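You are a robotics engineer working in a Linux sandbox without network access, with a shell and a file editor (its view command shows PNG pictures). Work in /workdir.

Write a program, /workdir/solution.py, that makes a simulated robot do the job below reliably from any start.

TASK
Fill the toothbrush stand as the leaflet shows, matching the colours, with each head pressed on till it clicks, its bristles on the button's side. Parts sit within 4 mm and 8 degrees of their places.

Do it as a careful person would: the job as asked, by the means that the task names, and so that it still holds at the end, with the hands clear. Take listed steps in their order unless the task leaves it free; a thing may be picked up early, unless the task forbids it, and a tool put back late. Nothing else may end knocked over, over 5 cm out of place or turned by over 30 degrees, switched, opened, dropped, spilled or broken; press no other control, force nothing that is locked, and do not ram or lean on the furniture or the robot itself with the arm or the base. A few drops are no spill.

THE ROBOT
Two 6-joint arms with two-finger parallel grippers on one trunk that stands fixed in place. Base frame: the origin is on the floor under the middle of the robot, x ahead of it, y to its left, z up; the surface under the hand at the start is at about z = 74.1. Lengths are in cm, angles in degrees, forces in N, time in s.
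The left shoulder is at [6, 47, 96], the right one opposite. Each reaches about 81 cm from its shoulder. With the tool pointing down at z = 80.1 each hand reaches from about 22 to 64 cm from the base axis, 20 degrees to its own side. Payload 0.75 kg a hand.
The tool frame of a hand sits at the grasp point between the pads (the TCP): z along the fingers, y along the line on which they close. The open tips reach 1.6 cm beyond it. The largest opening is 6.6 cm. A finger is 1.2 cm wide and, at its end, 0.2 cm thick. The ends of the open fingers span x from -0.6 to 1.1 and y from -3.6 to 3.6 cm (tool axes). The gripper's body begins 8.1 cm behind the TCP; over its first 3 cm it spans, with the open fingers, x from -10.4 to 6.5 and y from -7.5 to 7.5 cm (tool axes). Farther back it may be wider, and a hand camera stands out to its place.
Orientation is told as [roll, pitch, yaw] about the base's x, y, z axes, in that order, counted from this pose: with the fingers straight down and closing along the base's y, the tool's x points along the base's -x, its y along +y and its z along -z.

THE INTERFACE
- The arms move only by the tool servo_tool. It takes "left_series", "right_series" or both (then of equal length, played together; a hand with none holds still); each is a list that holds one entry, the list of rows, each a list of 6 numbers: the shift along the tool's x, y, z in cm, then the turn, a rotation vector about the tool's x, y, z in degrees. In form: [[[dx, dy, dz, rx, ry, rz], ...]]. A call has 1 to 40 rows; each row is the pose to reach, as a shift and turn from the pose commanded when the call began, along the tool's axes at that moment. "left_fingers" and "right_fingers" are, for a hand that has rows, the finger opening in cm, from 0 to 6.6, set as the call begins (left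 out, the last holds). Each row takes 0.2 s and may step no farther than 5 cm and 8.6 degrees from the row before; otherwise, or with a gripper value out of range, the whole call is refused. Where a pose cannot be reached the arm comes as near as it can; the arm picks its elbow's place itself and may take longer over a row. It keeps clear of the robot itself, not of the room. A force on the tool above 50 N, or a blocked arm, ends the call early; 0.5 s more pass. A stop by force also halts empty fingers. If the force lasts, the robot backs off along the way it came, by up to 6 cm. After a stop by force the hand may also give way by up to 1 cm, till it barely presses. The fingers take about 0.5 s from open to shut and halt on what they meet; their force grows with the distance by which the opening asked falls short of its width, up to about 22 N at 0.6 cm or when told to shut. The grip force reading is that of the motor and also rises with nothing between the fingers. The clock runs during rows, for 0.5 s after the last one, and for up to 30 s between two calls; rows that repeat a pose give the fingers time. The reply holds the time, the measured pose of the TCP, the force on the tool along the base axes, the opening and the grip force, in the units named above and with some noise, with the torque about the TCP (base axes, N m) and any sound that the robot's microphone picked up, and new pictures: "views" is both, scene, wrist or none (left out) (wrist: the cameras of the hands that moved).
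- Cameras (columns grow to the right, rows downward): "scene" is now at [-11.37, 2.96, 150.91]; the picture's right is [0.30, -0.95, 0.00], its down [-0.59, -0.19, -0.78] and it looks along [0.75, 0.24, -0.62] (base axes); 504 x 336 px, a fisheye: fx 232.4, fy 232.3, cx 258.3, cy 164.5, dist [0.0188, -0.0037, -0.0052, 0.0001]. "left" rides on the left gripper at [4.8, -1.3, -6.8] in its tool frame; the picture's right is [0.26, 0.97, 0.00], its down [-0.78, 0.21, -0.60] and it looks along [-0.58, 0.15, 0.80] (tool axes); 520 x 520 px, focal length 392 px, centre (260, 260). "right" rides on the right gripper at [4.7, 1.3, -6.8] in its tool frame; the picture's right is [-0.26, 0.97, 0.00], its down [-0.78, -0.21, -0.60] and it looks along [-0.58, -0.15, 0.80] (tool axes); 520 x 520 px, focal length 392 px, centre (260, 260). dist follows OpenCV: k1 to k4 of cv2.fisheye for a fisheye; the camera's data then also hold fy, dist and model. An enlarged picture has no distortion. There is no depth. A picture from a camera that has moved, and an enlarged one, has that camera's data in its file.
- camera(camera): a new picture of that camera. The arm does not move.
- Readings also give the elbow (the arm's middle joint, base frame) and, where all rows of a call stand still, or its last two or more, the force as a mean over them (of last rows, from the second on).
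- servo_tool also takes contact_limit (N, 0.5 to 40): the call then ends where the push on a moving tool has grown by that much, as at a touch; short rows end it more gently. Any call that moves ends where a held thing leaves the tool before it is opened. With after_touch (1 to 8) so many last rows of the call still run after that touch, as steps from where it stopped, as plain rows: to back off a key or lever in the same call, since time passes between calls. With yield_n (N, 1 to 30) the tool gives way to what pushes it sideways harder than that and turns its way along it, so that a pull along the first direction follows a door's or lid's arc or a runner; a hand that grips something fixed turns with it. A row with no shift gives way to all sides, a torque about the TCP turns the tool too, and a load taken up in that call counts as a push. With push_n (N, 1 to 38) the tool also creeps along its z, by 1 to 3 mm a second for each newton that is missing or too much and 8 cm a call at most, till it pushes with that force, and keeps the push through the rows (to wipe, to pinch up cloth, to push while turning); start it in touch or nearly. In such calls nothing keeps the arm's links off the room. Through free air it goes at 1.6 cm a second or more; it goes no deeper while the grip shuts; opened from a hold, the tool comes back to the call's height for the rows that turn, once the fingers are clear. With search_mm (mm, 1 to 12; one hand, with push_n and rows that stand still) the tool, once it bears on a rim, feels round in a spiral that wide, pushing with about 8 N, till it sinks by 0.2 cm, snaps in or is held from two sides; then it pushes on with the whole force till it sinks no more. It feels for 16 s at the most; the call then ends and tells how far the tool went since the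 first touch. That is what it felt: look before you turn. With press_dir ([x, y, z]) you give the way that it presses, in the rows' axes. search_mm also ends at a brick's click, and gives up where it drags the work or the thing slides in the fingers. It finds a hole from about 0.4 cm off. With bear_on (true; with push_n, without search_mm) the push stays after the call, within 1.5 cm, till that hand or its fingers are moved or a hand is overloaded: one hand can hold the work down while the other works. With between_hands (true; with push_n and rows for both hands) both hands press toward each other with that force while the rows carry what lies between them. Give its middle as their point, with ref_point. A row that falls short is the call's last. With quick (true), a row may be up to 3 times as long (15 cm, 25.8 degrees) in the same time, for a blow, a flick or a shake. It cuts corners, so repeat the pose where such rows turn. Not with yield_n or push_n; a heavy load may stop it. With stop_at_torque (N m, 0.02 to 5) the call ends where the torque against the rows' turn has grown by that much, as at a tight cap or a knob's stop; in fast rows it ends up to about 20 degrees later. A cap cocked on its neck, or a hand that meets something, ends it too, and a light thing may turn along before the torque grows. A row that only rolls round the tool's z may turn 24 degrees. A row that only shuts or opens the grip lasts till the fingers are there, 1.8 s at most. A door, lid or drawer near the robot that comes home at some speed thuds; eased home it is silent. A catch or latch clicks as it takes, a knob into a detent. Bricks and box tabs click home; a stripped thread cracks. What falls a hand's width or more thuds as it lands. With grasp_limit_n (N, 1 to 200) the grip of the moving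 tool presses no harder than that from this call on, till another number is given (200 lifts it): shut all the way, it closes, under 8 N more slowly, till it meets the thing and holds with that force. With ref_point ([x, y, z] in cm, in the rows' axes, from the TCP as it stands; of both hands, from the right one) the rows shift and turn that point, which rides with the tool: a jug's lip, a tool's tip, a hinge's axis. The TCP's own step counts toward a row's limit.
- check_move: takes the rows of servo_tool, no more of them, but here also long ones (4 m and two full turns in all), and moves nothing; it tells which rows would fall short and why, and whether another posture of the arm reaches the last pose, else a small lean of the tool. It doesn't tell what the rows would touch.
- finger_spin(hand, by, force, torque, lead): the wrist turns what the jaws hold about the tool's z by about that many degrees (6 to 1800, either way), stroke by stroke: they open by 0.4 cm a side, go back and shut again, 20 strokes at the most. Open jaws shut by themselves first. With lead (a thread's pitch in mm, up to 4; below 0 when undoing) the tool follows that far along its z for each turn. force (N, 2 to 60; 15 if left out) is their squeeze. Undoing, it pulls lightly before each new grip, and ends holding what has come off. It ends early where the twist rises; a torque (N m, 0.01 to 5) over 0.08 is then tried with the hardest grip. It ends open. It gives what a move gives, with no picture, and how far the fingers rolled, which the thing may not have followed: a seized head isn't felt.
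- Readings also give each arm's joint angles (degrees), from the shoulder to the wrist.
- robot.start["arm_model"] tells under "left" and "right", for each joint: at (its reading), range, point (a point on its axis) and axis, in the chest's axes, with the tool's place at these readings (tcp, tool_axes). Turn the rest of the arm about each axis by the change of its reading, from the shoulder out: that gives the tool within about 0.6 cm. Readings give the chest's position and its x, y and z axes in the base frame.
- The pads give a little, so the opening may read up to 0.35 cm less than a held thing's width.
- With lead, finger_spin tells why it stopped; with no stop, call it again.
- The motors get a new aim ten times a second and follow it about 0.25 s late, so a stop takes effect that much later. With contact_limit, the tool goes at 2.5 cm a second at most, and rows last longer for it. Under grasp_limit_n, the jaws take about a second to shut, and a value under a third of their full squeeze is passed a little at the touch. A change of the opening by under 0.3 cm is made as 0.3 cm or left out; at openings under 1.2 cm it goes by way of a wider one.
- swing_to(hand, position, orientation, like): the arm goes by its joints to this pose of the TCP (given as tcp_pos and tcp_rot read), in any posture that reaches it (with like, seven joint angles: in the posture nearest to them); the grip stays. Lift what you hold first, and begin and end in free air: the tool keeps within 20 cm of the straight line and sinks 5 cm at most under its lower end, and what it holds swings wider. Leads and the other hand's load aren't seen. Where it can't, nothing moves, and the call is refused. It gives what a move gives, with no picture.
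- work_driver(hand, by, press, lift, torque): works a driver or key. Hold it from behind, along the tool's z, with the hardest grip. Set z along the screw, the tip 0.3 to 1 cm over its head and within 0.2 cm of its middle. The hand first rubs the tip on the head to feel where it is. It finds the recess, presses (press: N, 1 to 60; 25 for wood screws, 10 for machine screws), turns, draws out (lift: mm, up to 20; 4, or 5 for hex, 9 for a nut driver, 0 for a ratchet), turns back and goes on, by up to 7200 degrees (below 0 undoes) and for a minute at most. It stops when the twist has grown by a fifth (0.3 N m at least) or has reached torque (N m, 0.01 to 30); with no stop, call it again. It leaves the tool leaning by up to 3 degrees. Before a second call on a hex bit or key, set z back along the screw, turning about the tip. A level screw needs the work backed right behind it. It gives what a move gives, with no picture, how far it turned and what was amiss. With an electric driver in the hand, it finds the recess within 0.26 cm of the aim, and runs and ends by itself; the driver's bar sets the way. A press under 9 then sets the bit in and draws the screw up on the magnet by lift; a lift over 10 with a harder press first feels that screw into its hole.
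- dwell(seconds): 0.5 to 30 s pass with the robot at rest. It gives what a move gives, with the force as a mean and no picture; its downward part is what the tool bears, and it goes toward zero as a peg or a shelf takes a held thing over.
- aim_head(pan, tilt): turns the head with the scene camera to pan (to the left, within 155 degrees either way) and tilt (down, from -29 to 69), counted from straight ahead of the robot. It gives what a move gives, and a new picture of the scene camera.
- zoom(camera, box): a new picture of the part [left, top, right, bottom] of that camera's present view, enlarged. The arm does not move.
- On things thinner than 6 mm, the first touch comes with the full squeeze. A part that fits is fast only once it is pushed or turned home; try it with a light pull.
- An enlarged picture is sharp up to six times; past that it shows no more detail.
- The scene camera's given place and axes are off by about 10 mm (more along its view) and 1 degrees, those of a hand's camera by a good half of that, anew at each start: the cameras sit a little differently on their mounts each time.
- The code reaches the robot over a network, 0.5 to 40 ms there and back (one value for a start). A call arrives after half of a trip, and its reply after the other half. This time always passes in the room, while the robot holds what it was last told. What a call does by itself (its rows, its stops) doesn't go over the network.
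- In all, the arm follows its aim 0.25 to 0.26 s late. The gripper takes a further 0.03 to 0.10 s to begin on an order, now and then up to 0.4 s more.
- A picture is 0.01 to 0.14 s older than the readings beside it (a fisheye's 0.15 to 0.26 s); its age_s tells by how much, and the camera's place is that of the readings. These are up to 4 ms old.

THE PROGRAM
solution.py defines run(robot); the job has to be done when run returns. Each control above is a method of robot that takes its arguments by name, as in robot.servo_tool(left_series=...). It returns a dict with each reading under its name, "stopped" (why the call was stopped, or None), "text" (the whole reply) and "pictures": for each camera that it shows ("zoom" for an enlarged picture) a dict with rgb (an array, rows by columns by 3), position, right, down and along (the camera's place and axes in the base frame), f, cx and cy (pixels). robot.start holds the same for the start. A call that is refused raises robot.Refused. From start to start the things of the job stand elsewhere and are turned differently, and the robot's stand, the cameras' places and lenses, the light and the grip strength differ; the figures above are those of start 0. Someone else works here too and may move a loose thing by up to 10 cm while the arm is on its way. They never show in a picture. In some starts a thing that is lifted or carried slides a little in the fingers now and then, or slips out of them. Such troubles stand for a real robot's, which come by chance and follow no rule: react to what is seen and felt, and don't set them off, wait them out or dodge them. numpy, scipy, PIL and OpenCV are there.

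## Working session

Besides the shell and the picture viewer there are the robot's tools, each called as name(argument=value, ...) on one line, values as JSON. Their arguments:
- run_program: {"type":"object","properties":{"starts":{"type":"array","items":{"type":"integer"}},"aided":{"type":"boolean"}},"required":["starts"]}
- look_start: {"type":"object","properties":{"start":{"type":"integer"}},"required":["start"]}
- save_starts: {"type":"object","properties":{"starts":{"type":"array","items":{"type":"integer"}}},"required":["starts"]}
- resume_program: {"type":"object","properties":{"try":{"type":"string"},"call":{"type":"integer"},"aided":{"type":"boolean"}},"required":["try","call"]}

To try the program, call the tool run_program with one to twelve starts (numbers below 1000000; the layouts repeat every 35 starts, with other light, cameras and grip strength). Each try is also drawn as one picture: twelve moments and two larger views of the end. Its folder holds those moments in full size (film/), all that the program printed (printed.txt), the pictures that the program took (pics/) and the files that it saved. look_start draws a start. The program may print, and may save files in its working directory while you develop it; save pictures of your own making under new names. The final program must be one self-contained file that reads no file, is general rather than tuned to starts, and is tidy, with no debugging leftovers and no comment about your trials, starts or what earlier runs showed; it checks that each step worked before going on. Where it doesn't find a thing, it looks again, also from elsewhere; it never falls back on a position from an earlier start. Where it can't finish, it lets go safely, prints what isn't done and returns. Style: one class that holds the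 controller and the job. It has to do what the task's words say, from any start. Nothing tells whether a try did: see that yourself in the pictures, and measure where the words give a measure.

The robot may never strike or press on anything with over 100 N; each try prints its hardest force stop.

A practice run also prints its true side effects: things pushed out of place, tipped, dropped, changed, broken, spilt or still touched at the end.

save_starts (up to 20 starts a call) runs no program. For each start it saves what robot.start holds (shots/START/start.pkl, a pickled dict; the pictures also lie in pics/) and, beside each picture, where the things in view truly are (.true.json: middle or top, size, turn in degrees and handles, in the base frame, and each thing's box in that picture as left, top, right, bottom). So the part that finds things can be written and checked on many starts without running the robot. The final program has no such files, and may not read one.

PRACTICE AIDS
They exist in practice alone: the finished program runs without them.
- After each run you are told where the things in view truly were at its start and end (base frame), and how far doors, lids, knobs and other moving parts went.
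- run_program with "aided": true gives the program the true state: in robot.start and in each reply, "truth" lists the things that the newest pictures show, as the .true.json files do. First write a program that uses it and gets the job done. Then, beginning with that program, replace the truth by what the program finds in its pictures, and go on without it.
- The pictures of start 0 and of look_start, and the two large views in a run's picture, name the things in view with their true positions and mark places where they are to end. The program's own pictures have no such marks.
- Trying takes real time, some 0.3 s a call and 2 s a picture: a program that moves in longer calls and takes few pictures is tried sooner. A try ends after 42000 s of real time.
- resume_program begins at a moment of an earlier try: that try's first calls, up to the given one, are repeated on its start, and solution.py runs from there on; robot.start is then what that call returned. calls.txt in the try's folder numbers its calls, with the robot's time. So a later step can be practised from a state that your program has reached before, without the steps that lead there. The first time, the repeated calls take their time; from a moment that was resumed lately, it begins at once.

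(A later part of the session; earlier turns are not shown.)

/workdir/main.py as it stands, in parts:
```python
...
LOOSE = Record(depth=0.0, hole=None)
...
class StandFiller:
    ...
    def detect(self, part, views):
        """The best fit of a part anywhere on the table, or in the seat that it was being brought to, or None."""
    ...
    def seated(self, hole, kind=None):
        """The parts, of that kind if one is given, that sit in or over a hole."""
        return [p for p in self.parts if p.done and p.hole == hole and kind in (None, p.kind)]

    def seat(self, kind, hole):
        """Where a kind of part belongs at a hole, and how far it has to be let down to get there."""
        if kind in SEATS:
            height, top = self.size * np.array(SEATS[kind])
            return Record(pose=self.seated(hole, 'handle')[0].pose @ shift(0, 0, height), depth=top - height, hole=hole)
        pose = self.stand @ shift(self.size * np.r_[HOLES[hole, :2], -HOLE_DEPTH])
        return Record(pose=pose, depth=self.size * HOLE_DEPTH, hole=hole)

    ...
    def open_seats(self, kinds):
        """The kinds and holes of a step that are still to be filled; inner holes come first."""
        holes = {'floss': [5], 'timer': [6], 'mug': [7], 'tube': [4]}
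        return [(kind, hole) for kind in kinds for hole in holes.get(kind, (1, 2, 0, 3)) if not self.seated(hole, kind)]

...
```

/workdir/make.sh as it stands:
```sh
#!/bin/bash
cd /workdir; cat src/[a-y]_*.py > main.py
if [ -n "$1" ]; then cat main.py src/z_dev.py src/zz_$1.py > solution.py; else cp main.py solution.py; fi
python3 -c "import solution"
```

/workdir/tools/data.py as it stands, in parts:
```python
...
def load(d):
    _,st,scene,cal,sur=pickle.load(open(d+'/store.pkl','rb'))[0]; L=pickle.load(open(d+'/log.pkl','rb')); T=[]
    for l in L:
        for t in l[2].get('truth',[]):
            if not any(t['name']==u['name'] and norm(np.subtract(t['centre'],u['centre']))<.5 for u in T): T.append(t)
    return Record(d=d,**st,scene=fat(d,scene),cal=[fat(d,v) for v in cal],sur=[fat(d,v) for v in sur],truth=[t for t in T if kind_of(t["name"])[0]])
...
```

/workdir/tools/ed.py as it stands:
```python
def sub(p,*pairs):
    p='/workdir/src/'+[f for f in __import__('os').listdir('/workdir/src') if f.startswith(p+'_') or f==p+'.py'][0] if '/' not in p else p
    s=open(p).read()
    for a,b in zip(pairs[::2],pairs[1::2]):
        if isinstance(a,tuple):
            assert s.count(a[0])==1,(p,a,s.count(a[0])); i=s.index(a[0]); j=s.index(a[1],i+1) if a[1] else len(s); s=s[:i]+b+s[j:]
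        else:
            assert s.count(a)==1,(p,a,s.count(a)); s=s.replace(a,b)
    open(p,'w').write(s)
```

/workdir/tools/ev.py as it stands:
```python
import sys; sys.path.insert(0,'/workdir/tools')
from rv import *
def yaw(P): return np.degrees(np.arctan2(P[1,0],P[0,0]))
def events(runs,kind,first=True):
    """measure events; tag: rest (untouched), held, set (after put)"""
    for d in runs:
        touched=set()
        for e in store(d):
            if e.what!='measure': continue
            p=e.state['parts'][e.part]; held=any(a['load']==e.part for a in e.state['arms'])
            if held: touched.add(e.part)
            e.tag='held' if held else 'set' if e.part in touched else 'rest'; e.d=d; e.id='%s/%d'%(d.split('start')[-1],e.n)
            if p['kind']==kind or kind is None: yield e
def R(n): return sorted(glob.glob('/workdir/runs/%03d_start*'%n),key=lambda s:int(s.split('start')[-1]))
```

run_program(starts=[515,519,495,507,523,490,491,492,493,494,496,497])

```text
start 515: the program ran to its end; ended at 2133 s after 1294 calls; force stops 0; side effects: none; picture: runs/029_start515/film.png
truly, at the start (base frame, cm): blue toothbrush handle middle [45.9, -46.1, 82.0], turned -104.0 degrees; blue marker ring middle [39.9, -8.7, 75.4], turned 88.0 degrees; brush head cover middle [32.1, -5.4, 78.6], turned 107.0 degrees; pink toothbrush handle middle [55.1, -8.2, 82.0], turned -104.0 degrees; pink marker ring middle [37.7, -41.9, 75.4], turned 110.0 degrees; brush head cover middle [28.4, -30.5, 78.6], turned -138.0 degrees; green toothbrush handle middle [47.1, -40.9, 82.0], turned -104.0 degrees; green marker ring middle [40.6, -14.9, 75.4], turned 101.0 degrees; brush head cover middle [36.4, 3.1, 78.6], turned -179.0 degrees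; yellow toothbrush handle middle [56.3, -3.1, 82.0], turned -104.0 degrees; yellow marker ring middle [33.8, -24.8, 75.4], turned 1.0 degrees; brush head cover middle [29.8, -17.1, 78.6], turned 168.0 degrees; mint toothpaste tube middle [50.0, 10.2, 81.0], turned 78.0 degrees; dental floss dispenser middle [24.6, -43.8, 76.3], turned -42.0 degrees; sand timer middle [66.7, 6.6, 75.4], turned -103.0 degrees; tooth mug middle [53.7, -51.0, 77.6], turned -54.0 degrees
truly, at the end (base frame, cm): blue toothbrush handle middle [47.4, -14.2, 82.5], turned -103.0 degrees; blue marker ring middle [47.4, -14.2, 87.3], turned 30.0 degrees; brush head cover middle [44.6, -26.0, 90.1], turned 116.0 degrees; pink toothbrush handle middle [45.9, -20.1, 82.5], turned -103.0 degrees; pink marker ring middle [45.9, -20.1, 87.3], turned 146.0 degrees; brush head cover middle [46.0, -20.2, 90.1], turned -121.0 degrees; green toothbrush handle middle [44.5, -26.0, 82.5], turned -105.0 degrees; green marker ring middle [44.5, -26.0, 87.3], turned 144.0 degrees; brush head cover middle [43.1, -31.9, 90.1], turned 144.0 degrees; yellow toothbrush handle middle [43.1, -32.0, 82.5], turned -104.0 degrees; yellow marker ring middle [43.1, -31.9, 87.3], turned -71.0 degrees; brush head cover middle [47.3, -14.1, 90.1], turned -164.0 degrees; mint toothpaste tube middle [52.9, -15.5, 81.5], turned 78.0 degrees; dental floss dispenser middle [51.3, -21.5, 77.7], turned -142.0 degrees; sand timer middle [50.0, -27.4, 79.2], turned -23.0 degrees; tooth mug middle [48.5, -33.3, 79.0], turned -129.0 degrees
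The stand is filled.

start 519: the program ran to its end; ended at 1924 s after 1232 calls; force stops 0; side effects: none; picture: runs/029_start519/film.png
truly, at the start (base frame, cm): blue toothbrush handle middle [57.5, -23.0, 82.4], turned -82.0 degrees; blue marker ring middle [41.9, -10.7, 74.9], turned -73.0 degrees; brush head cover middle [69.0, 28.3, 78.7], turned -90.0 degrees; pink toothbrush handle middle [52.1, 15.2, 82.4], turned -82.0 degrees; pink marker ring middle [37.1, -3.1, 74.9], turned 66.0 degrees; brush head cover middle [46.2, -31.5, 79.6], turned -155.0 degrees; green toothbrush handle middle [56.8, -17.8, 82.4], turned -82.0 degrees; green marker ring middle [35.1, 9.9, 74.9], turned 27.0 degrees; brush head cover middle [58.1, 23.2, 78.7], turned 96.0 degrees; yellow toothbrush handle middle [51.4, 20.4, 82.4], turned -82.0 degrees; yellow marker ring middle [50.3, -18.7, 74.9], turned 42.0 degrees; brush head cover middle [32.9, -14.5, 78.7], turned -71.0 degrees; mint toothpaste tube middle [60.5, 30.5, 80.4], turned 174.0 degrees; dental floss dispenser middle [37.6, -33.3, 75.4], turned 93.0 degrees; sand timer middle [29.0, 12.4, 77.8], turned -147.0 degrees; tooth mug middle [64.8, -24.1, 77.6], turned -109.0 degrees
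truly, at the end (base frame, cm): blue toothbrush handle middle [46.5, 8.0, 82.9], turned -84.0 degrees; blue marker ring middle [46.6, 8.1, 88.4], turned 15.0 degrees; brush head cover middle [49.5, -12.4, 91.6], turned -121.0 degrees; pink toothbrush handle middle [47.5, 1.3, 82.9], turned -83.0 degrees; pink marker ring middle [47.4, 1.3, 88.4], turned 90.0 degrees; brush head cover middle [48.5, -5.7, 91.6], turned -179.0 degrees; green toothbrush handle middle [48.4, -5.6, 82.9], turned -85.0 degrees; green marker ring middle [48.4, -5.6, 88.4], turned 2.0 degrees; brush head cover middle [46.6, 8.0, 91.6], turned 78.0 degrees; yellow toothbrush handle middle [49.4, -12.5, 82.9], turned -84.0 degrees; yellow marker ring middle [49.4, -12.5, 88.4], turned 53.0 degrees; brush head cover middle [47.5, 1.2, 91.6], turned -50.0 degrees; mint toothpaste tube middle [52.8, 8.9, 81.8], turned -81.0 degrees; dental floss dispenser middle [53.7, 2.0, 77.5], turned -74.0 degrees; tooth mug middle [55.7, -11.6, 79.0], turned -177.0 degrees; new brush head middle [47.4, 1.2, 92.6], turned -82.0 degrees
Trying again: the yellow ring is not where it was.
The stand is filled.

start 495: the program ran to its end; ended at 1953 s after 1218 calls; force stops 0; side effects: none; picture: runs/029_start495/film.png
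truly, at the start (base frame, cm): blue toothbrush handle middle [46.3, -31.4, 82.1], turned -99.0 degrees; blue marker ring middle [34.0, -2.2, 74.9], turned 174.0 degrees; brush head cover middle [29.7, 15.6, 75.1], turned 77.0 degrees; pink toothbrush handle middle [52.7, 7.8, 82.1], turned -99.0 degrees; pink marker ring middle [37.8, -7.2, 74.9], turned 105.0 degrees; brush head cover middle [28.9, -33.9, 79.4], turned -1.0 degrees; green toothbrush handle middle [47.2, -26.0, 82.1], turned -99.0 degrees; green marker ring middle [37.8, -2.3, 74.9], turned -162.0 degrees; brush head cover middle [55.9, 24.8, 79.4], turned 102.0 degrees; yellow toothbrush handle middle [53.5, 13.1, 82.1], turned -99.0 degrees; yellow marker ring middle [33.4, -18.8, 74.9], turned 50.0 degrees; brush head cover middle [55.4, -18.5, 78.6], turned 174.0 degrees; mint toothpaste tube middle [67.5, 14.1, 80.3], turned -55.0 degrees; dental floss dispenser middle [27.2, -8.2, 76.1], turned -162.0 degrees; sand timer middle [68.2, 20.7, 77.8], turned 2.0 degrees; tooth mug middle [42.5, -38.2, 78.3], turned -54.0 degrees
truly, at the end (base frame, cm): blue toothbrush handle middle [45.1, 1.7, 82.7], turned -100.0 degrees; blue marker ring middle [45.2, 1.8, 87.9], turned 178.0 degrees; brush head cover middle [41.9, -17.8, 91.0], turned -162.0 degrees; pink toothbrush handle middle [44.0, -4.8, 82.7], turned -99.0 degrees; pink marker ring middle [44.0, -4.8, 87.9], turned 82.0 degrees; brush head cover middle [43.0, -11.3, 91.0], turned 29.0 degrees; green toothbrush handle middle [43.0, -11.3, 82.7], turned -101.0 degrees; green marker ring middle [43.0, -11.3, 87.9], turned 158.0 degrees; brush head cover middle [45.1, 1.8, 91.0], turned 74.0 degrees; yellow toothbrush handle middle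 [41.9, -17.9, 82.7], turned -100.0 degrees; yellow marker ring middle [41.9, -17.9, 87.9], turned 129.0 degrees; brush head cover middle [44.0, -4.8, 91.0], turned -122.0 degrees; mint toothpaste tube middle [51.2, 0.8, 81.6], turned -100.0 degrees; dental floss dispenser middle [50.1, -5.7, 77.5], turned -169.0 degrees; sand timer middle [48.9, -12.2, 79.1], turned -4.0 degrees; tooth mug middle [47.9, -18.8, 78.9], turned -108.0 degrees
The stand is filled.

start 507: the program ran to its end; ended at 1875 s after 1152 calls; force stops 0; side effects: none; picture: runs/029_start507/film.png
truly, at the start (base frame, cm): blue toothbrush handle middle [50.6, -30.8, 82.3], turned -96.0 degrees; blue marker ring middle [50.0, 11.1, 74.9], turned -122.0 degrees; brush head cover middle [31.7, 20.9, 75.0], turned -99.0 degrees; pink toothbrush handle middle [54.4, 8.6, 82.3], turned -96.0 degrees; pink marker ring middle [43.6, -23.6, 74.9], turned 39.0 degrees; brush head cover middle [35.2, -34.1, 79.5], turned 132.0 degrees; green toothbrush handle middle [51.1, -25.4, 82.3], turned -96.0 degrees; green marker ring middle [37.8, 6.4, 74.9], turned 39.0 degrees; brush head cover middle [29.0, -8.4, 75.0], turned 83.0 degrees; yellow toothbrush handle middle [54.9, 14.0, 82.3], turned -96.0 degrees; yellow marker ring middle [38.9, -11.2, 74.9], turned -89.0 degrees; brush head cover middle [32.1, -39.3, 79.5], turned 143.0 degrees; mint toothpaste tube middle [56.4, 26.9, 81.2], turned 27.0 degrees; dental floss dispenser middle [30.1, -12.9, 76.1], turned -146.0 degrees; sand timer middle [32.9, 15.8, 75.1], turned -97.0 degrees; tooth mug middle [66.1, -41.0, 77.5], turned -154.0 degrees
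truly, at the end (base frame, cm): blue toothbrush handle middle [47.2, 2.3, 82.8], turned -96.0 degrees; blue marker ring middle [47.2, 2.3, 88.1], turned 174.0 degrees; brush head cover middle [47.3, 2.2, 91.3], turned 61.0 degrees; pink toothbrush handle middle [46.5, -4.3, 82.8], turned -96.0 degrees; pink marker ring middle [46.6, -4.3, 88.1], turned -25.0 degrees; brush head cover middle [46.4, -4.3, 91.3], turned 128.0 degrees; green toothbrush handle middle [45.8, -11.2, 82.8], turned -97.0 degrees; green marker ring middle [45.8, -11.2, 88.1], turned 48.0 degrees; brush head cover middle [45.2, -17.8, 91.3], turned -36.0 degrees; yellow toothbrush handle middle [45.2, -17.8, 82.8], turned -95.0 degrees; yellow marker ring middle [45.1, -17.8, 88.1], turned -5.0 degrees; brush head cover middle [45.7, -11.1, 91.3], turned 176.0 degrees; mint toothpaste tube middle [53.3, 1.7, 81.7], turned 85.0 degrees; dental floss dispenser middle [52.6, -5.1, 77.5], turned 165.0 degrees; sand timer middle [52.0, -11.8, 79.2], turned -26.0 degrees; tooth mug middle [51.3, -18.5, 78.9], turned 166.0 degrees
Trying again: the blue ring is not where it was.
The stand is filled.

start 523: the program ran to its end; ended at 2133 s after 1400 calls; force stops 0; side effects: none; picture: runs/029_start523/film.png
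truly, at the start (base frame, cm): blue toothbrush handle middle [59.7, -24.0, 82.7], turned -78.0 degrees; blue marker ring middle [54.0, -21.0, 75.3], turned -76.0 degrees; brush head cover middle [63.8, -9.1, 79.1], turned -174.0 degrees; pink toothbrush handle middle [51.5, 14.2, 82.7], turned -78.0 degrees; pink marker ring middle [42.2, 11.8, 75.3], turned -152.0 degrees; brush head cover middle [47.0, -33.4, 79.9], turned 9.0 degrees; green toothbrush handle middle [58.6, -18.8, 82.7], turned -78.0 degrees; green marker ring middle [40.3, -16.5, 75.3], turned -72.0 degrees; brush head cover middle [32.5, 1.6, 79.1], turned -77.0 degrees; yellow toothbrush handle middle [50.4, 19.4, 82.7], turned -78.0 degrees; yellow marker ring middle [40.8, 0.9, 75.3], turned -177.0 degrees; brush head cover middle [34.0, -8.6, 79.1], turned -148.0 degrees; mint toothpaste tube middle [60.3, 33.5, 75.3], turned -87.0 degrees; dental floss dispenser middle [37.6, -27.4, 76.5], turned -83.0 degrees; sand timer middle [44.0, 19.8, 79.1], turned 95.0 degrees; tooth mug middle [78.0, -23.3, 78.0], turned -133.0 degrees
truly, at the end (base frame, cm): blue toothbrush handle middle [46.6, 6.3, 83.2], turned -79.0 degrees; blue marker ring middle [46.7, 6.3, 88.6], turned -144.0 degrees; brush head cover middle [50.8, -13.6, 91.7], turned -169.0 degrees; pink toothbrush handle middle [48.0, -0.4, 83.2], turned -78.0 degrees; pink marker ring middle [48.1, -0.4, 88.6], turned -63.0 degrees; brush head cover middle [49.4, -6.9, 91.7], turned 22.0 degrees; green toothbrush handle middle [49.4, -6.9, 83.2], turned -78.0 degrees; green marker ring middle [49.4, -6.9, 88.6], turned -73.0 degrees; brush head cover middle [48.0, -0.4, 91.7], turned -48.0 degrees; yellow toothbrush handle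 middle [50.9, -13.6, 83.2], turned -78.0 degrees; yellow marker ring middle [50.8, -13.5, 88.6], turned -119.0 degrees; brush head cover middle [46.5, 6.2, 91.7], turned -129.0 degrees; mint toothpaste tube middle [52.7, 7.6, 82.2], turned -76.0 degrees; dental floss dispenser middle [54.0, 0.9, 77.9], turned 10.0 degrees; sand timer middle [55.6, -5.7, 79.6], turned 19.0 degrees; tooth mug middle [56.9, -12.4, 79.4], turned -128.0 degrees
Trying again: the cover needs another grip.
The stand is filled.

start 490: the program ran to its end; ended at 1701 s after 1129 calls; force stops 0; side effects: none; picture: runs/029_start490/film.png
truly, at the start (base frame, cm): blue toothbrush handle middle [44.9, -21.7, 82.4], turned -96.0 degrees; blue marker ring middle [31.1, 17.5, 75.0], turned -87.0 degrees; brush head cover middle [35.4, 33.7, 79.8], turned 146.0 degrees; pink toothbrush handle middle [48.6, 16.0, 82.4], turned -96.0 degrees; brush head cover middle [55.3, -22.9, 78.9], turned -6.0 degrees; green toothbrush handle middle [45.4, -16.6, 82.4], turned -96.0 degrees; brush head cover middle [59.1, 22.6, 78.9], turned -144.0 degrees; yellow toothbrush handle middle [49.2, 21.1, 82.4], turned -96.0 degrees; yellow marker ring middle [32.9, 11.9, 75.4], turned -63.0 degrees; brush head cover middle [24.4, -13.4, 78.9], turned -162.0 degrees; mint toothpaste tube middle [33.8, 39.2, 80.5], turned -11.0 degrees; dental floss dispenser middle [27.4, -33.7, 77.4], turned 51.0 degrees; sand timer middle [59.4, 36.9, 78.1], turned 92.0 degrees; tooth mug middle [40.1, -37.8, 78.3], turned -32.0 degrees; new brush head middle [34.9, 17.4, 78.4], turned -96.0 degrees; new brush head middle [35.5, 22.5, 78.4], turned -96.0 degrees
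truly, at the end (base frame, cm): blue toothbrush handle middle [41.8, 9.9, 82.9], turned -96.0 degrees; blue marker ring middle [41.7, 9.9, 88.0], turned 30.0 degrees; brush head cover middle [39.8, -9.3, 91.0], turned -93.0 degrees; pink toothbrush handle middle [41.1, 3.5, 82.9], turned -96.0 degrees; pink marker ring middle [41.1, 3.4, 88.0], turned -63.0 degrees; brush head cover middle [41.1, 3.6, 91.0], turned 27.0 degrees; green toothbrush handle middle [40.5, -3.0, 82.9], turned -96.0 degrees; green marker ring middle [40.5, -3.0, 88.0], turned 122.0 degrees; brush head cover middle [41.8, 9.9, 91.0], turned -161.0 degrees; yellow toothbrush handle middle [39.7, -9.3, 82.9], turned -96.0 degrees; yellow marker ring middle [39.7, -9.4, 88.0], turned -57.0 degrees; brush head cover middle [40.6, -2.9, 91.0], turned -177.0 degrees; mint toothpaste tube middle [47.7, 9.4, 81.9], turned 85.0 degrees; dental floss dispenser middle [47.1, 2.9, 77.9], turned 166.0 degrees; sand timer middle [46.4, -3.6, 79.5], turned 48.0 degrees; tooth mug middle [45.7, -10.0, 79.2], turned -84.0 degrees
The stand is filled.

start 491: the program ran to its end; ended at 1782 s after 1137 calls; force stops 0; side effects: none; picture: runs/029_start491/film.png
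truly, at the start (base frame, cm): blue toothbrush handle middle [48.7, -34.5, 81.5], turned -97.0 degrees; blue marker ring middle [37.5, -20.9, 74.3], turned -29.0 degrees; brush head cover middle [60.1, 9.7, 77.9], turned 122.0 degrees; pink toothbrush handle middle [53.1, 3.4, 81.5], turned -97.0 degrees; pink marker ring middle [35.4, -4.6, 74.3], turned 125.0 degrees; brush head cover middle [27.7, -33.7, 77.9], turned 36.0 degrees; green toothbrush handle middle [49.3, -29.3, 81.5], turned -97.0 degrees; green marker ring middle [38.4, 0.6, 74.3], turned 74.0 degrees; brush head cover middle [31.7, 16.1, 77.9], turned 32.0 degrees; yellow toothbrush handle middle [53.7, 8.5, 81.5], turned -97.0 degrees; brush head cover middle [24.8, -27.3, 74.4], turned 86.0 degrees; mint toothpaste tube middle [41.5, 23.3, 80.4], turned 115.0 degrees; dental floss dispenser middle [27.9, -14.8, 75.5], turned 113.0 degrees; sand timer middle [30.0, -1.2, 77.1], turned 7.0 degrees; tooth mug middle [45.5, -41.6, 77.7], turned 9.0 degrees; new brush head middle [38.6, 5.0, 77.4], turned -97.0 degrees
truly, at the end (base frame, cm): blue toothbrush handle middle [45.8, -2.4, 82.0], turned -95.0 degrees; blue marker ring middle [45.8, -2.4, 87.1], turned 55.0 degrees; brush head cover middle [45.9, -2.4, 90.2], turned 120.0 degrees; pink toothbrush handle middle [45.1, -9.0, 82.0], turned -96.0 degrees; pink marker ring middle [45.1, -8.9, 87.1], turned 106.0 degrees; brush head cover middle [44.3, -15.5, 90.2], turned 82.0 degrees; green toothbrush handle middle [44.3, -15.5, 82.0], turned -98.0 degrees; green marker ring middle [44.3, -15.4, 87.1], turned 83.0 degrees; brush head cover middle [45.1, -8.9, 90.2], turned -56.0 degrees; yellow toothbrush handle middle [43.5, -22.0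, 82.0], turned -98.0 degrees; yellow marker ring middle [43.5, -22.0, 87.1], turned 69.0 degrees; brush head cover middle [43.5, -21.9, 90.2], turned 23.0 degrees; mint toothpaste tube middle [51.7, -3.2, 80.9], turned -97.0 degrees; dental floss dispenser middle [51.0, -9.7, 76.8], turned 115.0 degrees; sand timer middle [50.3, -16.1, 78.5], turned -12.0 degrees; tooth mug middle [49.5, -22.7, 78.2], turned -68.0 degrees
The stand is filled.

start 492: the program ran to its end; ended at 2075 s after 1275 calls; force stops 0; side effects: none; picture: runs/029_start492/film.png
truly, at the start (base frame, cm): blue toothbrush handle middle [54.7, -28.5, 82.2], turned -82.0 degrees; blue marker ring middle [36.3, -1.4, 75.0], turned 151.0 degrees; brush head cover middle [58.8, -7.1, 78.7], turned 98.0 degrees; pink toothbrush handle middle [49.6, 9.5, 82.2], turned -82.0 degrees; pink marker ring middle [41.8, -21.3, 75.0], turned 90.0 degrees; brush head cover middle [33.7, -33.1, 78.7], turned -3.0 degrees; green toothbrush handle middle [54.0, -23.3, 82.2], turned -82.0 degrees; green marker ring middle [47.3, -24.0, 75.0], turned 87.0 degrees; brush head cover middle [31.4, -14.0, 78.7], turned -24.0 degrees; yellow toothbrush handle middle [48.9, 14.7, 82.2], turned -82.0 degrees; yellow marker ring middle [37.7, -16.8, 75.0], turned -14.0 degrees; brush head cover middle [32.0, -21.9, 78.7], turned 163.0 degrees; mint toothpaste tube middle [50.1, 28.2, 81.2], turned -47.0 degrees; dental floss dispenser middle [66.2, -30.7, 76.2], turned 114.0 degrees; sand timer middle [56.9, 4.1, 77.8], turned -174.0 degrees; tooth mug middle [37.2, -41.2, 78.0], turned -113.0 degrees
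truly, at the end (base frame, cm): blue toothbrush handle middle [44.1, 2.1, 82.8], turned -83.0 degrees; blue marker ring middle [44.1, 2.1, 88.0], turned 165.0 degrees; brush head cover middle [44.9, -4.5, 91.1], turned 74.0 degrees; pink toothbrush handle middle [44.9, -4.5, 82.8], turned -80.0 degrees; pink marker ring middle [45.0, -4.5, 88.0], turned 152.0 degrees; brush head cover middle [45.9, -11.0, 91.1], turned 20.0 degrees; green toothbrush handle middle [45.9, -11.0, 82.8], turned -82.0 degrees; green marker ring middle [45.9, -11.0, 88.0], turned 8.0 degrees; brush head cover middle [44.0, 2.2, 91.1], turned -31.0 degrees; yellow toothbrush handle middle [46.8, -17.7, 82.8], turned -82.0 degrees; yellow marker ring middle [46.7, -17.7, 88.0], turned -165.0 degrees; brush head cover middle [46.8, -17.6, 91.1], turned -180.0 degrees; mint toothpaste tube middle [50.2, 2.9, 81.7], turned 97.0 degrees; dental floss dispenser middle [51.1, -3.5, 77.5], turned 90.0 degrees; sand timer middle [52.0, -10.2, 79.2], turned 119.0 degrees; tooth mug middle [52.8, -16.8, 79.0], turned 118.0 degrees
Trying again: the right arm stopped early (stopped in row 17 (right hand): the held thing left the tool; the commanded pose is now the measured one).
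The stand is filled.

start 493: the program ran to its end; ended at 1890 s after 1207 calls; force stops 0; side effects: none; picture: runs/029_start493/film.png
truly, at the start (base frame, cm): blue toothbrush handle middle [56.1, -31.0, 81.9], turned -79.0 degrees; blue marker ring middle [35.8, -4.3, 75.1], turned 36.0 degrees; brush head cover middle [29.0, -12.2, 78.5], turned 69.0 degrees; pink toothbrush handle middle [48.7, 7.7, 81.9], turned -79.0 degrees; pink marker ring middle [38.5, 8.9, 75.1], turned -3.0 degrees; brush head cover middle [35.4, -41.5, 78.5], turned 169.0 degrees; green toothbrush handle middle [55.1, -25.8, 81.9], turned -79.0 degrees; green marker ring middle [35.4, 0.6, 75.1], turned -136.0 degrees; brush head cover middle [30.7, 22.3, 79.3], turned 74.0 degrees; yellow toothbrush handle middle [47.7, 12.9, 81.9], turned -79.0 degrees; yellow marker ring middle [38.7, -24.3, 75.1], turned 160.0 degrees; brush head cover middle [54.8, -44.7, 79.3], turned -44.0 degrees; mint toothpaste tube middle [62.8, 21.9, 80.0], turned -112.0 degrees; dental floss dispenser middle [51.7, -38.6, 77.0], turned -166.0 degrees; sand timer middle [26.2, 11.1, 77.7], turned -174.0 degrees; tooth mug middle [47.7, -46.7, 78.3], turned 78.0 degrees
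truly, at the end (base frame, cm): blue toothbrush handle middle [44.1, -1.0, 82.4], turned -79.0 degrees; blue marker ring middle [44.1, -0.9, 87.3], turned 34.0 degrees; brush head cover middle [45.3, -7.1, 90.1], turned 97.0 degrees; pink toothbrush handle middle [45.3, -7.1, 82.4], turned -80.0 degrees; pink marker ring middle [45.3, -7.1, 87.3], turned 47.0 degrees; brush head cover middle [44.1, -1.0, 90.1], turned -119.0 degrees; green toothbrush handle middle [46.5, -13.2, 82.4], turned -81.0 degrees; green marker ring middle [46.5, -13.2, 87.3], turned -157.0 degrees; brush head cover middle [47.6, -19.3, 90.1], turned 10.0 degrees; yellow toothbrush handle middle [47.7, -19.3, 82.4], turned -79.0 degrees; yellow marker ring middle [47.7, -19.3, 87.3], turned -130.0 degrees; brush head cover middle [46.6, -13.1, 90.1], turned 30.0 degrees; mint toothpaste tube middle [49.8, 0.0, 81.4], turned -80.0 degrees; dental floss dispenser middle [50.8, -6.0, 77.5], turned -109.0 degrees; sand timer middle [52.1, -12.1, 79.1], turned 153.0 degrees; tooth mug middle [53.2, -18.2, 78.8], turned 30.0 degrees
Trying again: the tube is turned another way.
Trying again: the pink handle has slid in the fingers.
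The stand is filled.

start 494: the program ran to its end; ended at 2144 s after 1335 calls; force stops 0; side effects: none; picture: runs/029_start494/film.png
truly, at the start (base frame, cm): blue toothbrush handle middle [48.7, -27.8, 81.7], turned -96.0 degrees; blue marker ring middle [44.7, 13.6, 74.5], turned 30.0 degrees; brush head cover middle [28.2, 5.9, 78.1], turned -5.0 degrees; pink toothbrush handle middle [52.4, 11.0, 81.7], turned -96.0 degrees; pink marker ring middle [36.8, 8.3, 74.5], turned -115.0 degrees; brush head cover middle [57.5, -34.5, 78.1], turned 120.0 degrees; green toothbrush handle middle [49.2, -22.6, 81.7], turned -96.0 degrees; green marker ring middle [35.4, 3.4, 74.5], turned -59.0 degrees; brush head cover middle [67.3, 27.7, 78.1], turned 154.0 degrees; yellow toothbrush handle middle [53.0, 16.3, 81.7], turned -96.0 degrees; yellow marker ring middle [39.5, 1.3, 74.5], turned -113.0 degrees; brush head cover middle [58.1, -6.0, 78.1], turned -125.0 degrees; mint toothpaste tube middle [62.4, 14.6, 79.8], turned -15.0 degrees; dental floss dispenser middle [27.9, -24.5, 75.6], turned -47.0 degrees; sand timer middle [48.8, 26.0, 78.1], turned -24.0 degrees; tooth mug middle [35.5, -39.2, 77.9], turned -8.0 degrees
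truly, at the end (base frame, cm): blue toothbrush handle middle [45.5, 4.7, 82.2], turned -94.0 degrees; blue marker ring middle [45.5, 4.6, 87.4], turned 110.0 degrees; brush head cover middle [45.6, 4.6, 90.5], turned 22.0 degrees; pink toothbrush handle middle [44.8, -1.9, 82.2], turned -96.0 degrees; pink marker ring middle [44.8, -1.8, 87.4], turned -117.0 degrees; brush head cover middle [44.2, -8.4, 90.5], turned 166.0 degrees; green toothbrush handle middle [44.2, -8.4, 82.2], turned -96.0 degrees; green marker ring middle [44.2, -8.4, 87.4], turned -93.0 degrees; brush head cover middle [44.9, -1.9, 90.5], turned 107.0 degrees; yellow toothbrush handle middle [43.5, -15.1, 82.2], turned -97.0 degrees; yellow marker ring middle [43.5, -15.1, 87.4], turned -90.0 degrees; brush head cover middle [43.6, -15.1, 90.5], turned -157.0 degrees; mint toothpaste tube middle [51.5, 4.1, 81.1], turned 85.0 degrees; dental floss dispenser middle [51.0, -2.4, 77.0], turned 82.0 degrees; sand timer middle [50.1, -9.1, 78.6], turned 32.0 degrees; tooth mug middle [49.6, -15.6, 78.4], turned -67.0 degrees
Trying again: the blue handle has slid in the fingers.
The stand is filled.

start 496: the program ran to its end; ended at 2228 s after 1312 calls; force stops 0; side effects: ts cover3 on the floor; picture: runs/029_start496/film.png
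truly, at the start (base frame, cm): blue toothbrush handle middle [57.2, -12.3, 82.0], turned -79.0 degrees; blue marker ring middle [35.1, 12.5, 75.4], turned 50.0 degrees; brush head cover middle [59.2, 36.3, 78.7], turned -89.0 degrees; pink toothbrush handle middle [49.3, 27.3, 82.0], turned -79.0 degrees; pink marker ring middle [48.8, -7.1, 75.4], turned -37.0 degrees; brush head cover middle [74.0, -15.5, 78.7], turned -73.0 degrees; green toothbrush handle middle [56.1, -7.0, 82.0], turned -79.0 degrees; green marker ring middle [39.5, 25.5, 75.4], turned 178.0 degrees; brush head cover middle [48.3, 44.1, 79.5], turned -152.0 degrees; yellow toothbrush handle middle [48.2, 32.6, 82.0], turned -79.0 degrees; yellow marker ring middle [38.7, 7.7, 75.4], turned -114.0 degrees; brush head cover middle [34.4, -6.2, 78.7], turned -72.0 degrees; mint toothpaste tube middle [42.4, 39.2, 81.1], turned 105.0 degrees; dental floss dispenser middle [38.5, -23.3, 75.8], turned -82.0 degrees; sand timer middle [29.7, 8.9, 77.9], turned 69.0 degrees; tooth mug middle [50.3, -22.7, 78.5], turned 103.0 degrees
truly, at the end (base frame, cm): blue toothbrush handle middle [44.8, 17.9, 82.5], turned -79.0 degrees; blue marker ring middle [44.8, 17.9, 87.3], turned 65.0 degrees; brush head cover middle [45.9, 11.8, 90.2], turned -153.0 degrees; pink toothbrush handle middle [45.9, 11.9, 82.5], turned -78.0 degrees; pink marker ring middle [46.0, 11.9, 87.3], turned -116.0 degrees; brush head cover middle [48.3, -0.1, 90.2], turned -37.0 degrees; green toothbrush handle middle [47.2, 6.0, 82.5], turned -79.0 degrees; green marker ring middle [47.2, 5.9, 87.3], turned -114.0 degrees; brush head cover middle [47.2, 5.9, 90.2], turned 153.0 degrees; yellow toothbrush handle middle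 [48.4, -0.1, 82.5], turned -79.0 degrees; yellow marker ring middle [48.4, -0.1, 87.3], turned -116.0 degrees; mint toothpaste tube middle [50.2, 19.0, 81.5], turned 102.0 degrees; dental floss dispenser middle [51.6, 13.0, 77.7], turned -151.0 degrees; sand timer middle [52.7, 7.0, 79.2], turned 79.0 degrees; tooth mug middle [53.9, 1.0, 79.0], turned 67.0 degrees; new brush head middle [45.8, 11.8, 91.1], turned -77.0 degrees
Trying again: the left arm stopped early (stopped in row 14 (left hand): the held thing left the tool; the commanded pose is now the measured one).
Not done: no way is left to go on.

start 497: the program ran to its end; ended at 1729 s after 1151 calls; force stops 0; side effects: none; picture: runs/029_start497/film.png
truly, at the start (base frame, cm): blue toothbrush handle middle [42.4, -39.6, 83.0], turned -103.0 degrees; blue marker ring middle [35.9, -9.5, 75.7], turned -19.0 degrees; brush head cover middle [37.0, 12.7, 80.3], turned -118.0 degrees; pink toothbrush handle middle [50.6, -2.3, 83.0], turned -103.0 degrees; pink marker ring middle [36.6, -33.4, 75.7], turned 87.0 degrees; brush head cover middle [22.1, -32.4, 79.4], turned 154.0 degrees; green toothbrush handle middle [43.5, -34.5, 83.0], turned -103.0 degrees; brush head cover middle [63.0, 14.5, 79.4], turned -166.0 degrees; yellow toothbrush handle middle [51.8, 2.7, 83.0], turned -103.0 degrees; yellow marker ring middle [32.4, -5.2, 75.7], turned 53.0 degrees; brush head cover middle [32.2, -38.4, 80.3], turned -4.0 degrees; mint toothpaste tube middle [29.9, 7.6, 81.0], turned -119.0 degrees; dental floss dispenser middle [24.8, -18.7, 76.9], turned -139.0 degrees; sand timer middle [31.6, 0.5, 78.5], turned 171.0 degrees; tooth mug middle [53.4, -44.8, 78.3],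 turned 175.0 degrees; new brush head middle [36.8, 0.7, 78.8], turned -103.0 degrees
truly, at the end (base frame, cm): blue toothbrush handle middle [42.9, -7.2, 83.5], turned -102.0 degrees; blue marker ring middle [42.9, -7.1, 88.8], turned 13.0 degrees; brush head cover middle [40.2, -20.2, 91.8], turned -148.0 degrees; pink toothbrush handle middle [41.5, -13.6, 83.5], turned -106.0 degrees; pink marker ring middle [41.4, -13.6, 88.8], turned -79.0 degrees; brush head cover middle [41.5, -13.7, 91.8], turned -153.0 degrees; green toothbrush handle middle [40.1, -20.2, 83.5], turned -102.0 degrees; green marker ring middle [40.1, -20.2, 88.8], turned 85.0 degrees; brush head cover middle [43.0, -7.2, 91.8], turned 165.0 degrees; yellow toothbrush handle middle [38.6, -26.7, 83.5], turned -104.0 degrees; yellow marker ring middle [38.6, -26.7, 88.8], turned 46.0 degrees; brush head cover middle [38.7, -26.6, 91.8], turned 14.0 degrees; mint toothpaste tube middle [48.9, -8.4, 82.5], turned -103.0 degrees; dental floss dispenser middle [47.4, -15.0, 78.3], turned -143.0 degrees; sand timer middle [46.0, -21.7, 80.0], turned 160.0 degrees; tooth mug middle [44.6, -28.0, 79.7], turned 97.0 degrees
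The stand is filled.
```

```bash
cd /workdir; grep -n -B14 -A14 TROUBLE runs/029_start496/dev.txt | cut -c1-260; grep -n -B10 -A6 TROUBLE runs/029_start492/dev.txt | cut -c1-260
```

```text
448-#970 1551s     press [0.17 0.22 0.22] [ 1.  -0.7 -0.6] [1.2, 1.3, 0.4]
449-#975 1558s   measure head 3 d [ 0.08  0.06 -0.06  0.36 -0.31 -1.7 ] e0.68 c0.99 s3.0
450-#975 1558s  SITS head True [ 0.08  0.06 -0.06  0.36 -0.31 -1.7 ]
451-#988 1567s CARRY cover left cost 0.3 grip h5.7 tilt 15 from [34.23 -5.82 73.85] tilt 0.1 yaw 2
452-#993 1586s   measure cover 3 d [ 0.01  0.05  0.01  0.18 -0.03 -0.29] e0.52 c0.93 s2.7
453-#994 1592s     creep [-0.16  0.31 -0.25 -0.16 -0.27  0.45] [-1.1, 2.7, 1.2]
454-#997 1592s   measure cover 3 d [-0.01  0.03 -0.02  0.15 -0.12  0.49] e0.54 c0.92 s2.2
455-#998 1594s     creep [ 0.1  -0.24  0.04 -0.07 -0.15  0.3 ] [-1.1, 2.3, 0.1]
456-#999 1596s   width 2.77 200 33.2
457-#1000 1598s     lift [-0.05  0.04  2.04] [0.2, -0.1, -2.8]
458-#1001 1600s     lift [ 0.01 -0.01  2.9 ] [1.0, 0.0, -1.0]
459-#1004 1600s   measure cover 3 d [ 0.02 -0.07 -0.03 -0.28  0.1   1.17] e0.63 c0.94 s2.0
460-#1004 1600s  put 1 [45.49 12.49 85.33] tilt 0.1 yaw -16
461-#1005 1604s servo_tool ['heard: thud', 'stopped in row 14 (left hand): the held thing left the tool; the commanded pose is now the measured one']
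462:#1005 1604s TROUBLE RuntimeError: the left arm stopped early (stopped in row 14 (left hand): the held thing left the tool; the commanded pose is now the measured one)
463-#1007 1606s servo_tool ['heard: thud, thud']
464-#1032 1660s   ends cover False 0.02
465-#1032 1660s detect 7 views: cover MISSING
466-#1042 1697s   ends cover False 0.02
467-#1042 1697s detect 11 views: cover MISSING
468-#1053 1743s   ends cover True 0.01
469-#1053 1743s detect 15 views: cover MISSING
470-#1053 1743s CARRY cover left cost 0.3 grip h5.7 tilt 15 from [58.53 37.11 73.9 ] tilt 0.6 yaw -2
471-#1057 1760s   measure cover 3 d [-0.09 -0.03 -0.01 -0.2   0.77  2.36] e0.47 c0.96 s2.1
472-#1058 1765s     creep [-0.17 -0.01 -0.31 -0.29 -0.41  0.24] [-1.8, 0.5, 0.6]
473-#1061 1765s   measure cover 3 d [-0.02  0.02  0.01 -0.14 -0.57  1.34] e0.50 c0.90 s1.6
474-#1062 1767s     creep [ 0.16 -0.1   0.07 -0.17  0.07  0.5 ] [-0.2, -0.3, 0.8]
475-#1063 1769s   width 2.68 200 33.0
476-#1064 1772s     lift [-0.01  0.02  1.94] [0.2, 0.4, -3.2]
458-#1074 1729s   measure cover 3 d [ 0.    0.01  0.03  0.01 -0.03  2.78] e0.49 c0.84 s2.2
459-#1075 1735s     creep [-0.08  0.43 -0.11 -0.32  0.01 -0.04] [-2.5, -0.7, 1.0]
460-#1078 1735s   measure cover 3 d [ 0.01 -0.01  0.03  0.17 -0.27  0.69] e0.55 c0.79 s1.7
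461-#1079 1737s     creep [-0.03 -0.19  0.01 -0.15 -0.06 -0.07] [1.9, 0.3, 1.9]
462-#1080 1739s   width 2.77 200 20.6
463-#1081 1741s     lift [-0.03 -0.06  1.98] [0.5, -0.1, -1.6]
464-#1082 1743s     lift [-0.01 -0.04  2.85] [-0.3, -0.4, -2.4]
465-#1085 1743s   measure cover 3 d [-0.05  0.07  0.04  0.85  0.44 -0.53] e0.56 c0.85 s1.7
466-#1085 1743s  put 2 [ 46.29 -10.54  86.07] tilt 0.2 yaw 24
467-#1086 1747s servo_tool ['heard: thud', 'stopped in row 17 (right hand): the held thing left the tool; the commanded pose is now the measured one']
468:#1086 1747s TROUBLE RuntimeError: the right arm stopped early (stopped in row 17 (right hand): the held thing left the tool; the commanded pose is now the measured one)
469-#1113 1800s   ends cover False 0.06
470-#1113 1800s detect 7 views: cover [ 50.96 -32.48  75.91] tilt 90.2 yaw -168
471-#1113 1800s CARRY cover right cost 0.3 grip h5.9 tilt 8 from [ 34.25 -32.82  73.64] tilt 0.3 yaw -2
472-#1117 1822s   measure cover 3 d [ 0.03 -0.02  0.02  0.21  0.11 -0.92] e0.45 c0.80 s2.4
473-#1118 1828s     creep [-0.1   0.35  0.06 -0.32 -0.11  0.07] [0.8, 0.0, 1.9]
474-#1121 1828s   measure cover 3 d [-0.02  0.02  0.01  0.11 -0.21 -0.52] e0.45 c0.75 s2.0
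```

View /workdir/runs/029_start496/film.png

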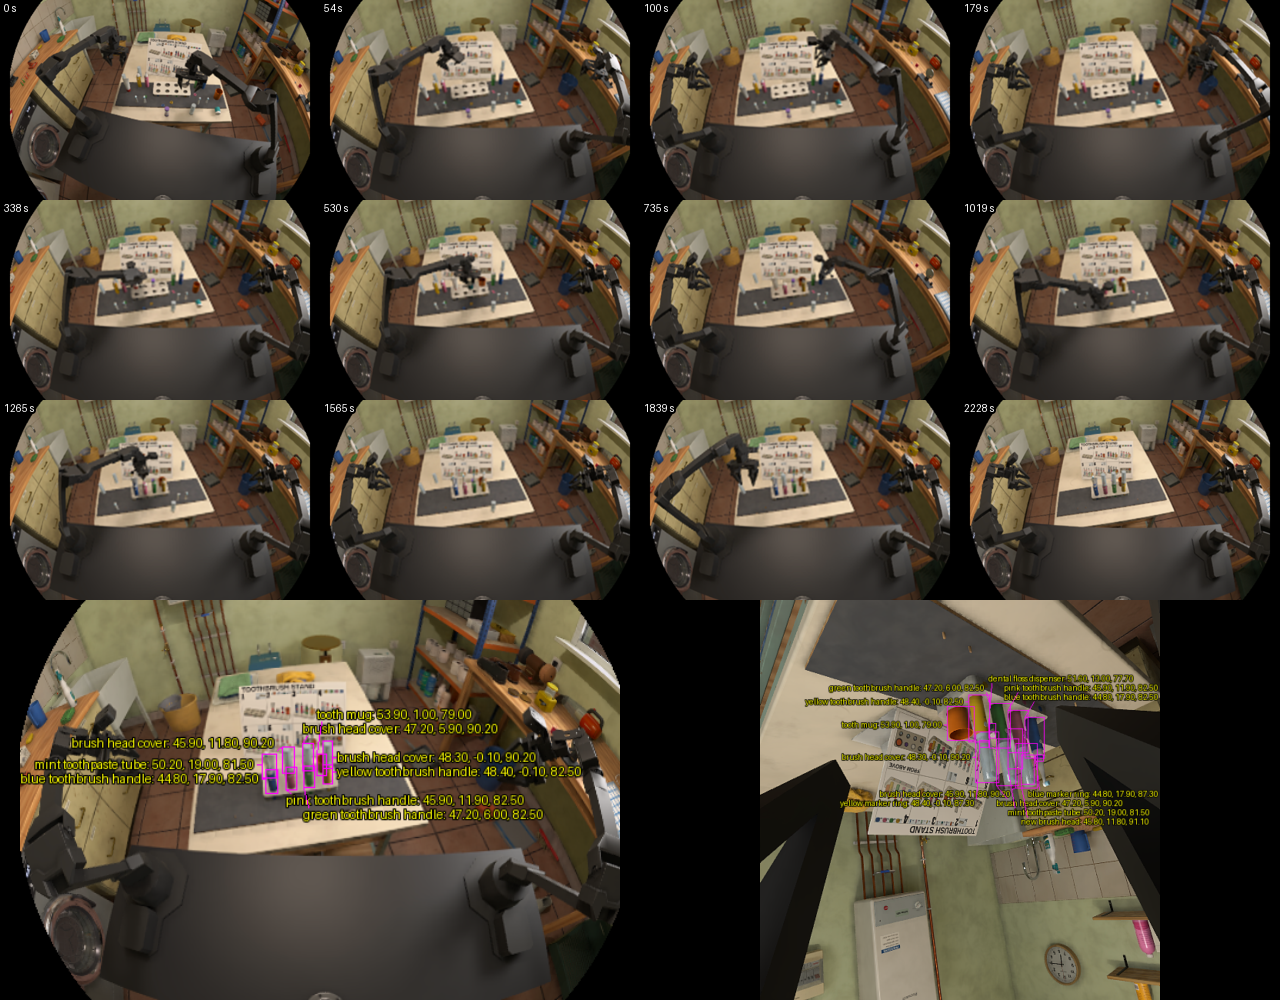

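```bash
cd /workdir; export OMP_NUM_THREADS=1 OPENBLAS_NUM_THREADS=1; cat > tools/drops.py <<'E'
import sys; sys.path.insert(0,'/workdir/tools')
from ev import *
import os,re
for d in sorted(glob.glob('/workdir/runs/0[1-9]*_start*')):
    if not os.path.exists(d+'/dev.txt'): continue
    T=open(d+'/dev.txt').read().split('\n')
    for i,l in enumerate(T):
        if 'held thing left' in l and 'servo_tool' in l:
            n=int(l.split()[0][1:]); L=pickle.load(open(d+'/log.pkl','rb')); arm='left' if 'left hand' in l else 'right'
            c=[x for x in T[:i] if 'CARRY' in x][-1]; a=[x for x in T[i:] if 'detect' in x][:1]
            print(d.split('/')[-1],c.split('CARRY')[1][:75],'| at',L[n][2][arm+'_tcp_pos'],'|',a[0].split(':')[1][:70] if a else '')
E
python3 tools/drops.py
```

```text
018_start11  head left cost 0.4 grip h2.8 tilt 8 from [34.3  23.21 74.05] tilt 0.1 yaw  | at [47.31, 6.13, 86.44] |  head [52.7  16.69 77.04] tilt 8.9 yaw 13
018_start11  head left cost 0.3 grip h2.8 tilt 9 from [46.17 30.8  74.14] tilt 0.2 yaw  | at [35.05, 15.91, 84.5] | 
020_start7  cover right cost 0.7 grip h5.8 tilt 0 from [ 22.08 -32.76  74.24] tilt 0.3 | at [30.37, -25.94, 99.59] |  cover MISSING
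023_start79  yellow handle left cost 0.9 grip h9.7 tilt 23 from [47.33 29.33 74.37] til | at [47.91, 29.55, 93.8] |  yellow handle [47.71 29.07 74.34] tilt 0.0 yaw 12
023_start80  pink handle left cost 2.3 grip h9.9 tilt 23 from [50.68 13.77 75.29] tilt  | at [51.27, 13.15, 97.68] |  pink handle [51.35 13.1  75.32] tilt 0.1 yaw 10
023_start87  green handle right cost 1.0 grip h10.3 tilt 23 from [ 51.05 -25.95  74.38] | at [51.43, -24.52, 93.18] |  green handle [ 50.75 -25.66  74.28] tilt 0.5 yaw -5
029_start492  cover right cost 0.3 grip h5.9 tilt 8 from [ 55.08 -39.67  74.49] tilt 0.2 | at [49.46, -36.56, 110.49] |  cover [ 50.96 -32.48  75.91] tilt 90.2 yaw -168
029_start496  cover left cost 0.3 grip h5.7 tilt 15 from [34.23 -5.82 73.85] tilt 0.1 ya | at [31.12, -2.86, 103.66] |  cover MISSING
```

```bash
cd /workdir; grep -n "detect\|END\|CARRY" runs/029_start496/dev.txt | tail -12 | cut -c1-200; for r in 515 519 495 507 523 490 491 492 493 494 497; do echo $r $(grep -c CARRY runs/029_start$r/dev.txt) carries $(grep -c "detect " runs/029_start$r/dev.txt) detects $(grep -c MISSING runs/029_start$r/dev.txt) missing $(grep -c NONE runs/029_start$r/dev.txt) none $(grep -c "snap" runs/029_start$r/dev.txt) snaps $(grep -c "thud" runs/029_start$r/dev.txt) thuds $(tail -1 runs/029_start$r/dev.txt); done
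```

```text
451:#988 1567s CARRY cover left cost 0.3 grip h5.7 tilt 15 from [34.23 -5.82 73.85] tilt 0.1 yaw 2
465:#1032 1660s detect 7 views: cover MISSING
467:#1042 1697s detect 11 views: cover MISSING
469:#1053 1743s detect 15 views: cover MISSING
470:#1053 1743s CARRY cover left cost 0.3 grip h5.7 tilt 15 from [58.53 37.11 73.9 ] tilt 0.6 yaw -2
501:#1118 1866s detect 7 views: cover [45.57 12.38 85.4 ] tilt 0.4 yaw -15 DONE
502:#1118 1866s CARRY cover left cost 0.3 grip h5.7 tilt 15 from [47.52 44.73 74.74] tilt 1.1 yaw -5
533:#1173 1955s CARRY cover right cost 2.4 grip h9.0 tilt 53 from [ 74.06 -14.61  73.88] tilt 0.3 yaw 8
563:#1255 2101s detect 9 views: 
564:#1282 2150s detect 9 views: 
565:#1312 2228s detect 9 views: 
566:#1312 2228s END ['no way is left to go on']
515 24 carries 3 detects 0 missing 0 none 4 snaps 0 thuds #1294 2131s cpu 382 real 3638
519 23 carries 3 detects 0 missing 1 none 4 snaps 0 thuds #1232 1923s cpu 292 real 3337
495 22 carries 2 detects 0 missing 0 none 4 snaps 0 thuds #1218 1951s cpu 286 real 3346
507 22 carries 2 detects 0 missing 1 none 4 snaps 0 thuds #1152 1874s cpu 344 real 3340
523 26 carries 4 detects 0 missing 0 none 4 snaps 0 thuds #1400 2131s cpu 325 real 3579
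490 21 carries 1 detects 0 missing 0 none 4 snaps 0 thuds #1129 1700s cpu 278 real 3065
491 21 carries 1 detects 0 missing 0 none 4 snaps 0 thuds #1137 1781s cpu 268 real 3095
492 24 carries 3 detects 0 missing 0 none 4 snaps 1 thuds #1275 2074s cpu 325 real 3537
493 23 carries 1 detects 0 missing 0 none 4 snaps 0 thuds #1207 1888s cpu 266 real 3309
494 24 carries 3 detects 0 missing 0 none 4 snaps 0 thuds #1335 2143s cpu 314 real 3559
497 22 carries 1 detects 0 missing 0 none 4 snaps 0 thuds #1151 1728s cpu 254 real 3049
```

```bash
cd /workdir; python3 - <<'E'
import sys; sys.path.insert(0,'tools')
from ed import sub
sub('f',"""        for part in missing:
            fit = self.detect(part, views)
""","""        for part in missing:
            if self.seated(part.place.hole, part.kind):
                part.place = LOOSE
            fit = self.detect(part, views)
""")
sub('i',('''        """The parts of a step that have been found''','''    def next_move'''),
'''        """The parts of a step that have been found and not given up, each with every open seat that it may take.

        A part that is askew in a seat is the only one for that seat.
        """
        pairs, loose = [], [part for part in self.parts if part.pose is not None and not part.done]
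        for kind, hole in self.open_seats(kinds):
            fitting = [part for part in loose if part.kind == kind and part.hole in (None, hole)]
            fitting = [part for part in fitting if part.place.hole == hole] or fitting
            pairs += [(part, self.seat(kind, hole)) for part in fitting if part.failures < 8]
        return pairs

''',
"""        self.faults += [f'the {part.name} is not in its place' for part in self.parts if not part.done]
""","""        self.faults += [f'the {kind} for hole {hole + 1} is not in its place'
                        for kinds in STEPS for kind, hole in self.open_seats(kinds)]
""")
E
./make.sh full; awk 'length>120' main.py | wc -l; awk 'length>130' main.py | wc -l; wc main.py; python3 -m pyflakes main.py 2>&1 | head; python3 -m pycodestyle --max-line-length=140 main.py 2>&1 | head -5; awk 'length>120 {print FILENAME":"FNR": "length}' src/[a-y]_*.py | cut -d: -f1 | uniq -c
```

```text
46
7
  1831  12399 101855 main.py
python3.13: No module named pyflakes
python3.13: No module named pycodestyle
      2 src/a_geometry.py
      3 src/b_shapes.py
      3 src/c_vision.py
      4 src/d_motion.py
     13 src/e_look.py
     10 src/f_find.py
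      6 src/g_plan.py
      3 src/h_handle.py
      2 src/i_job.py
```

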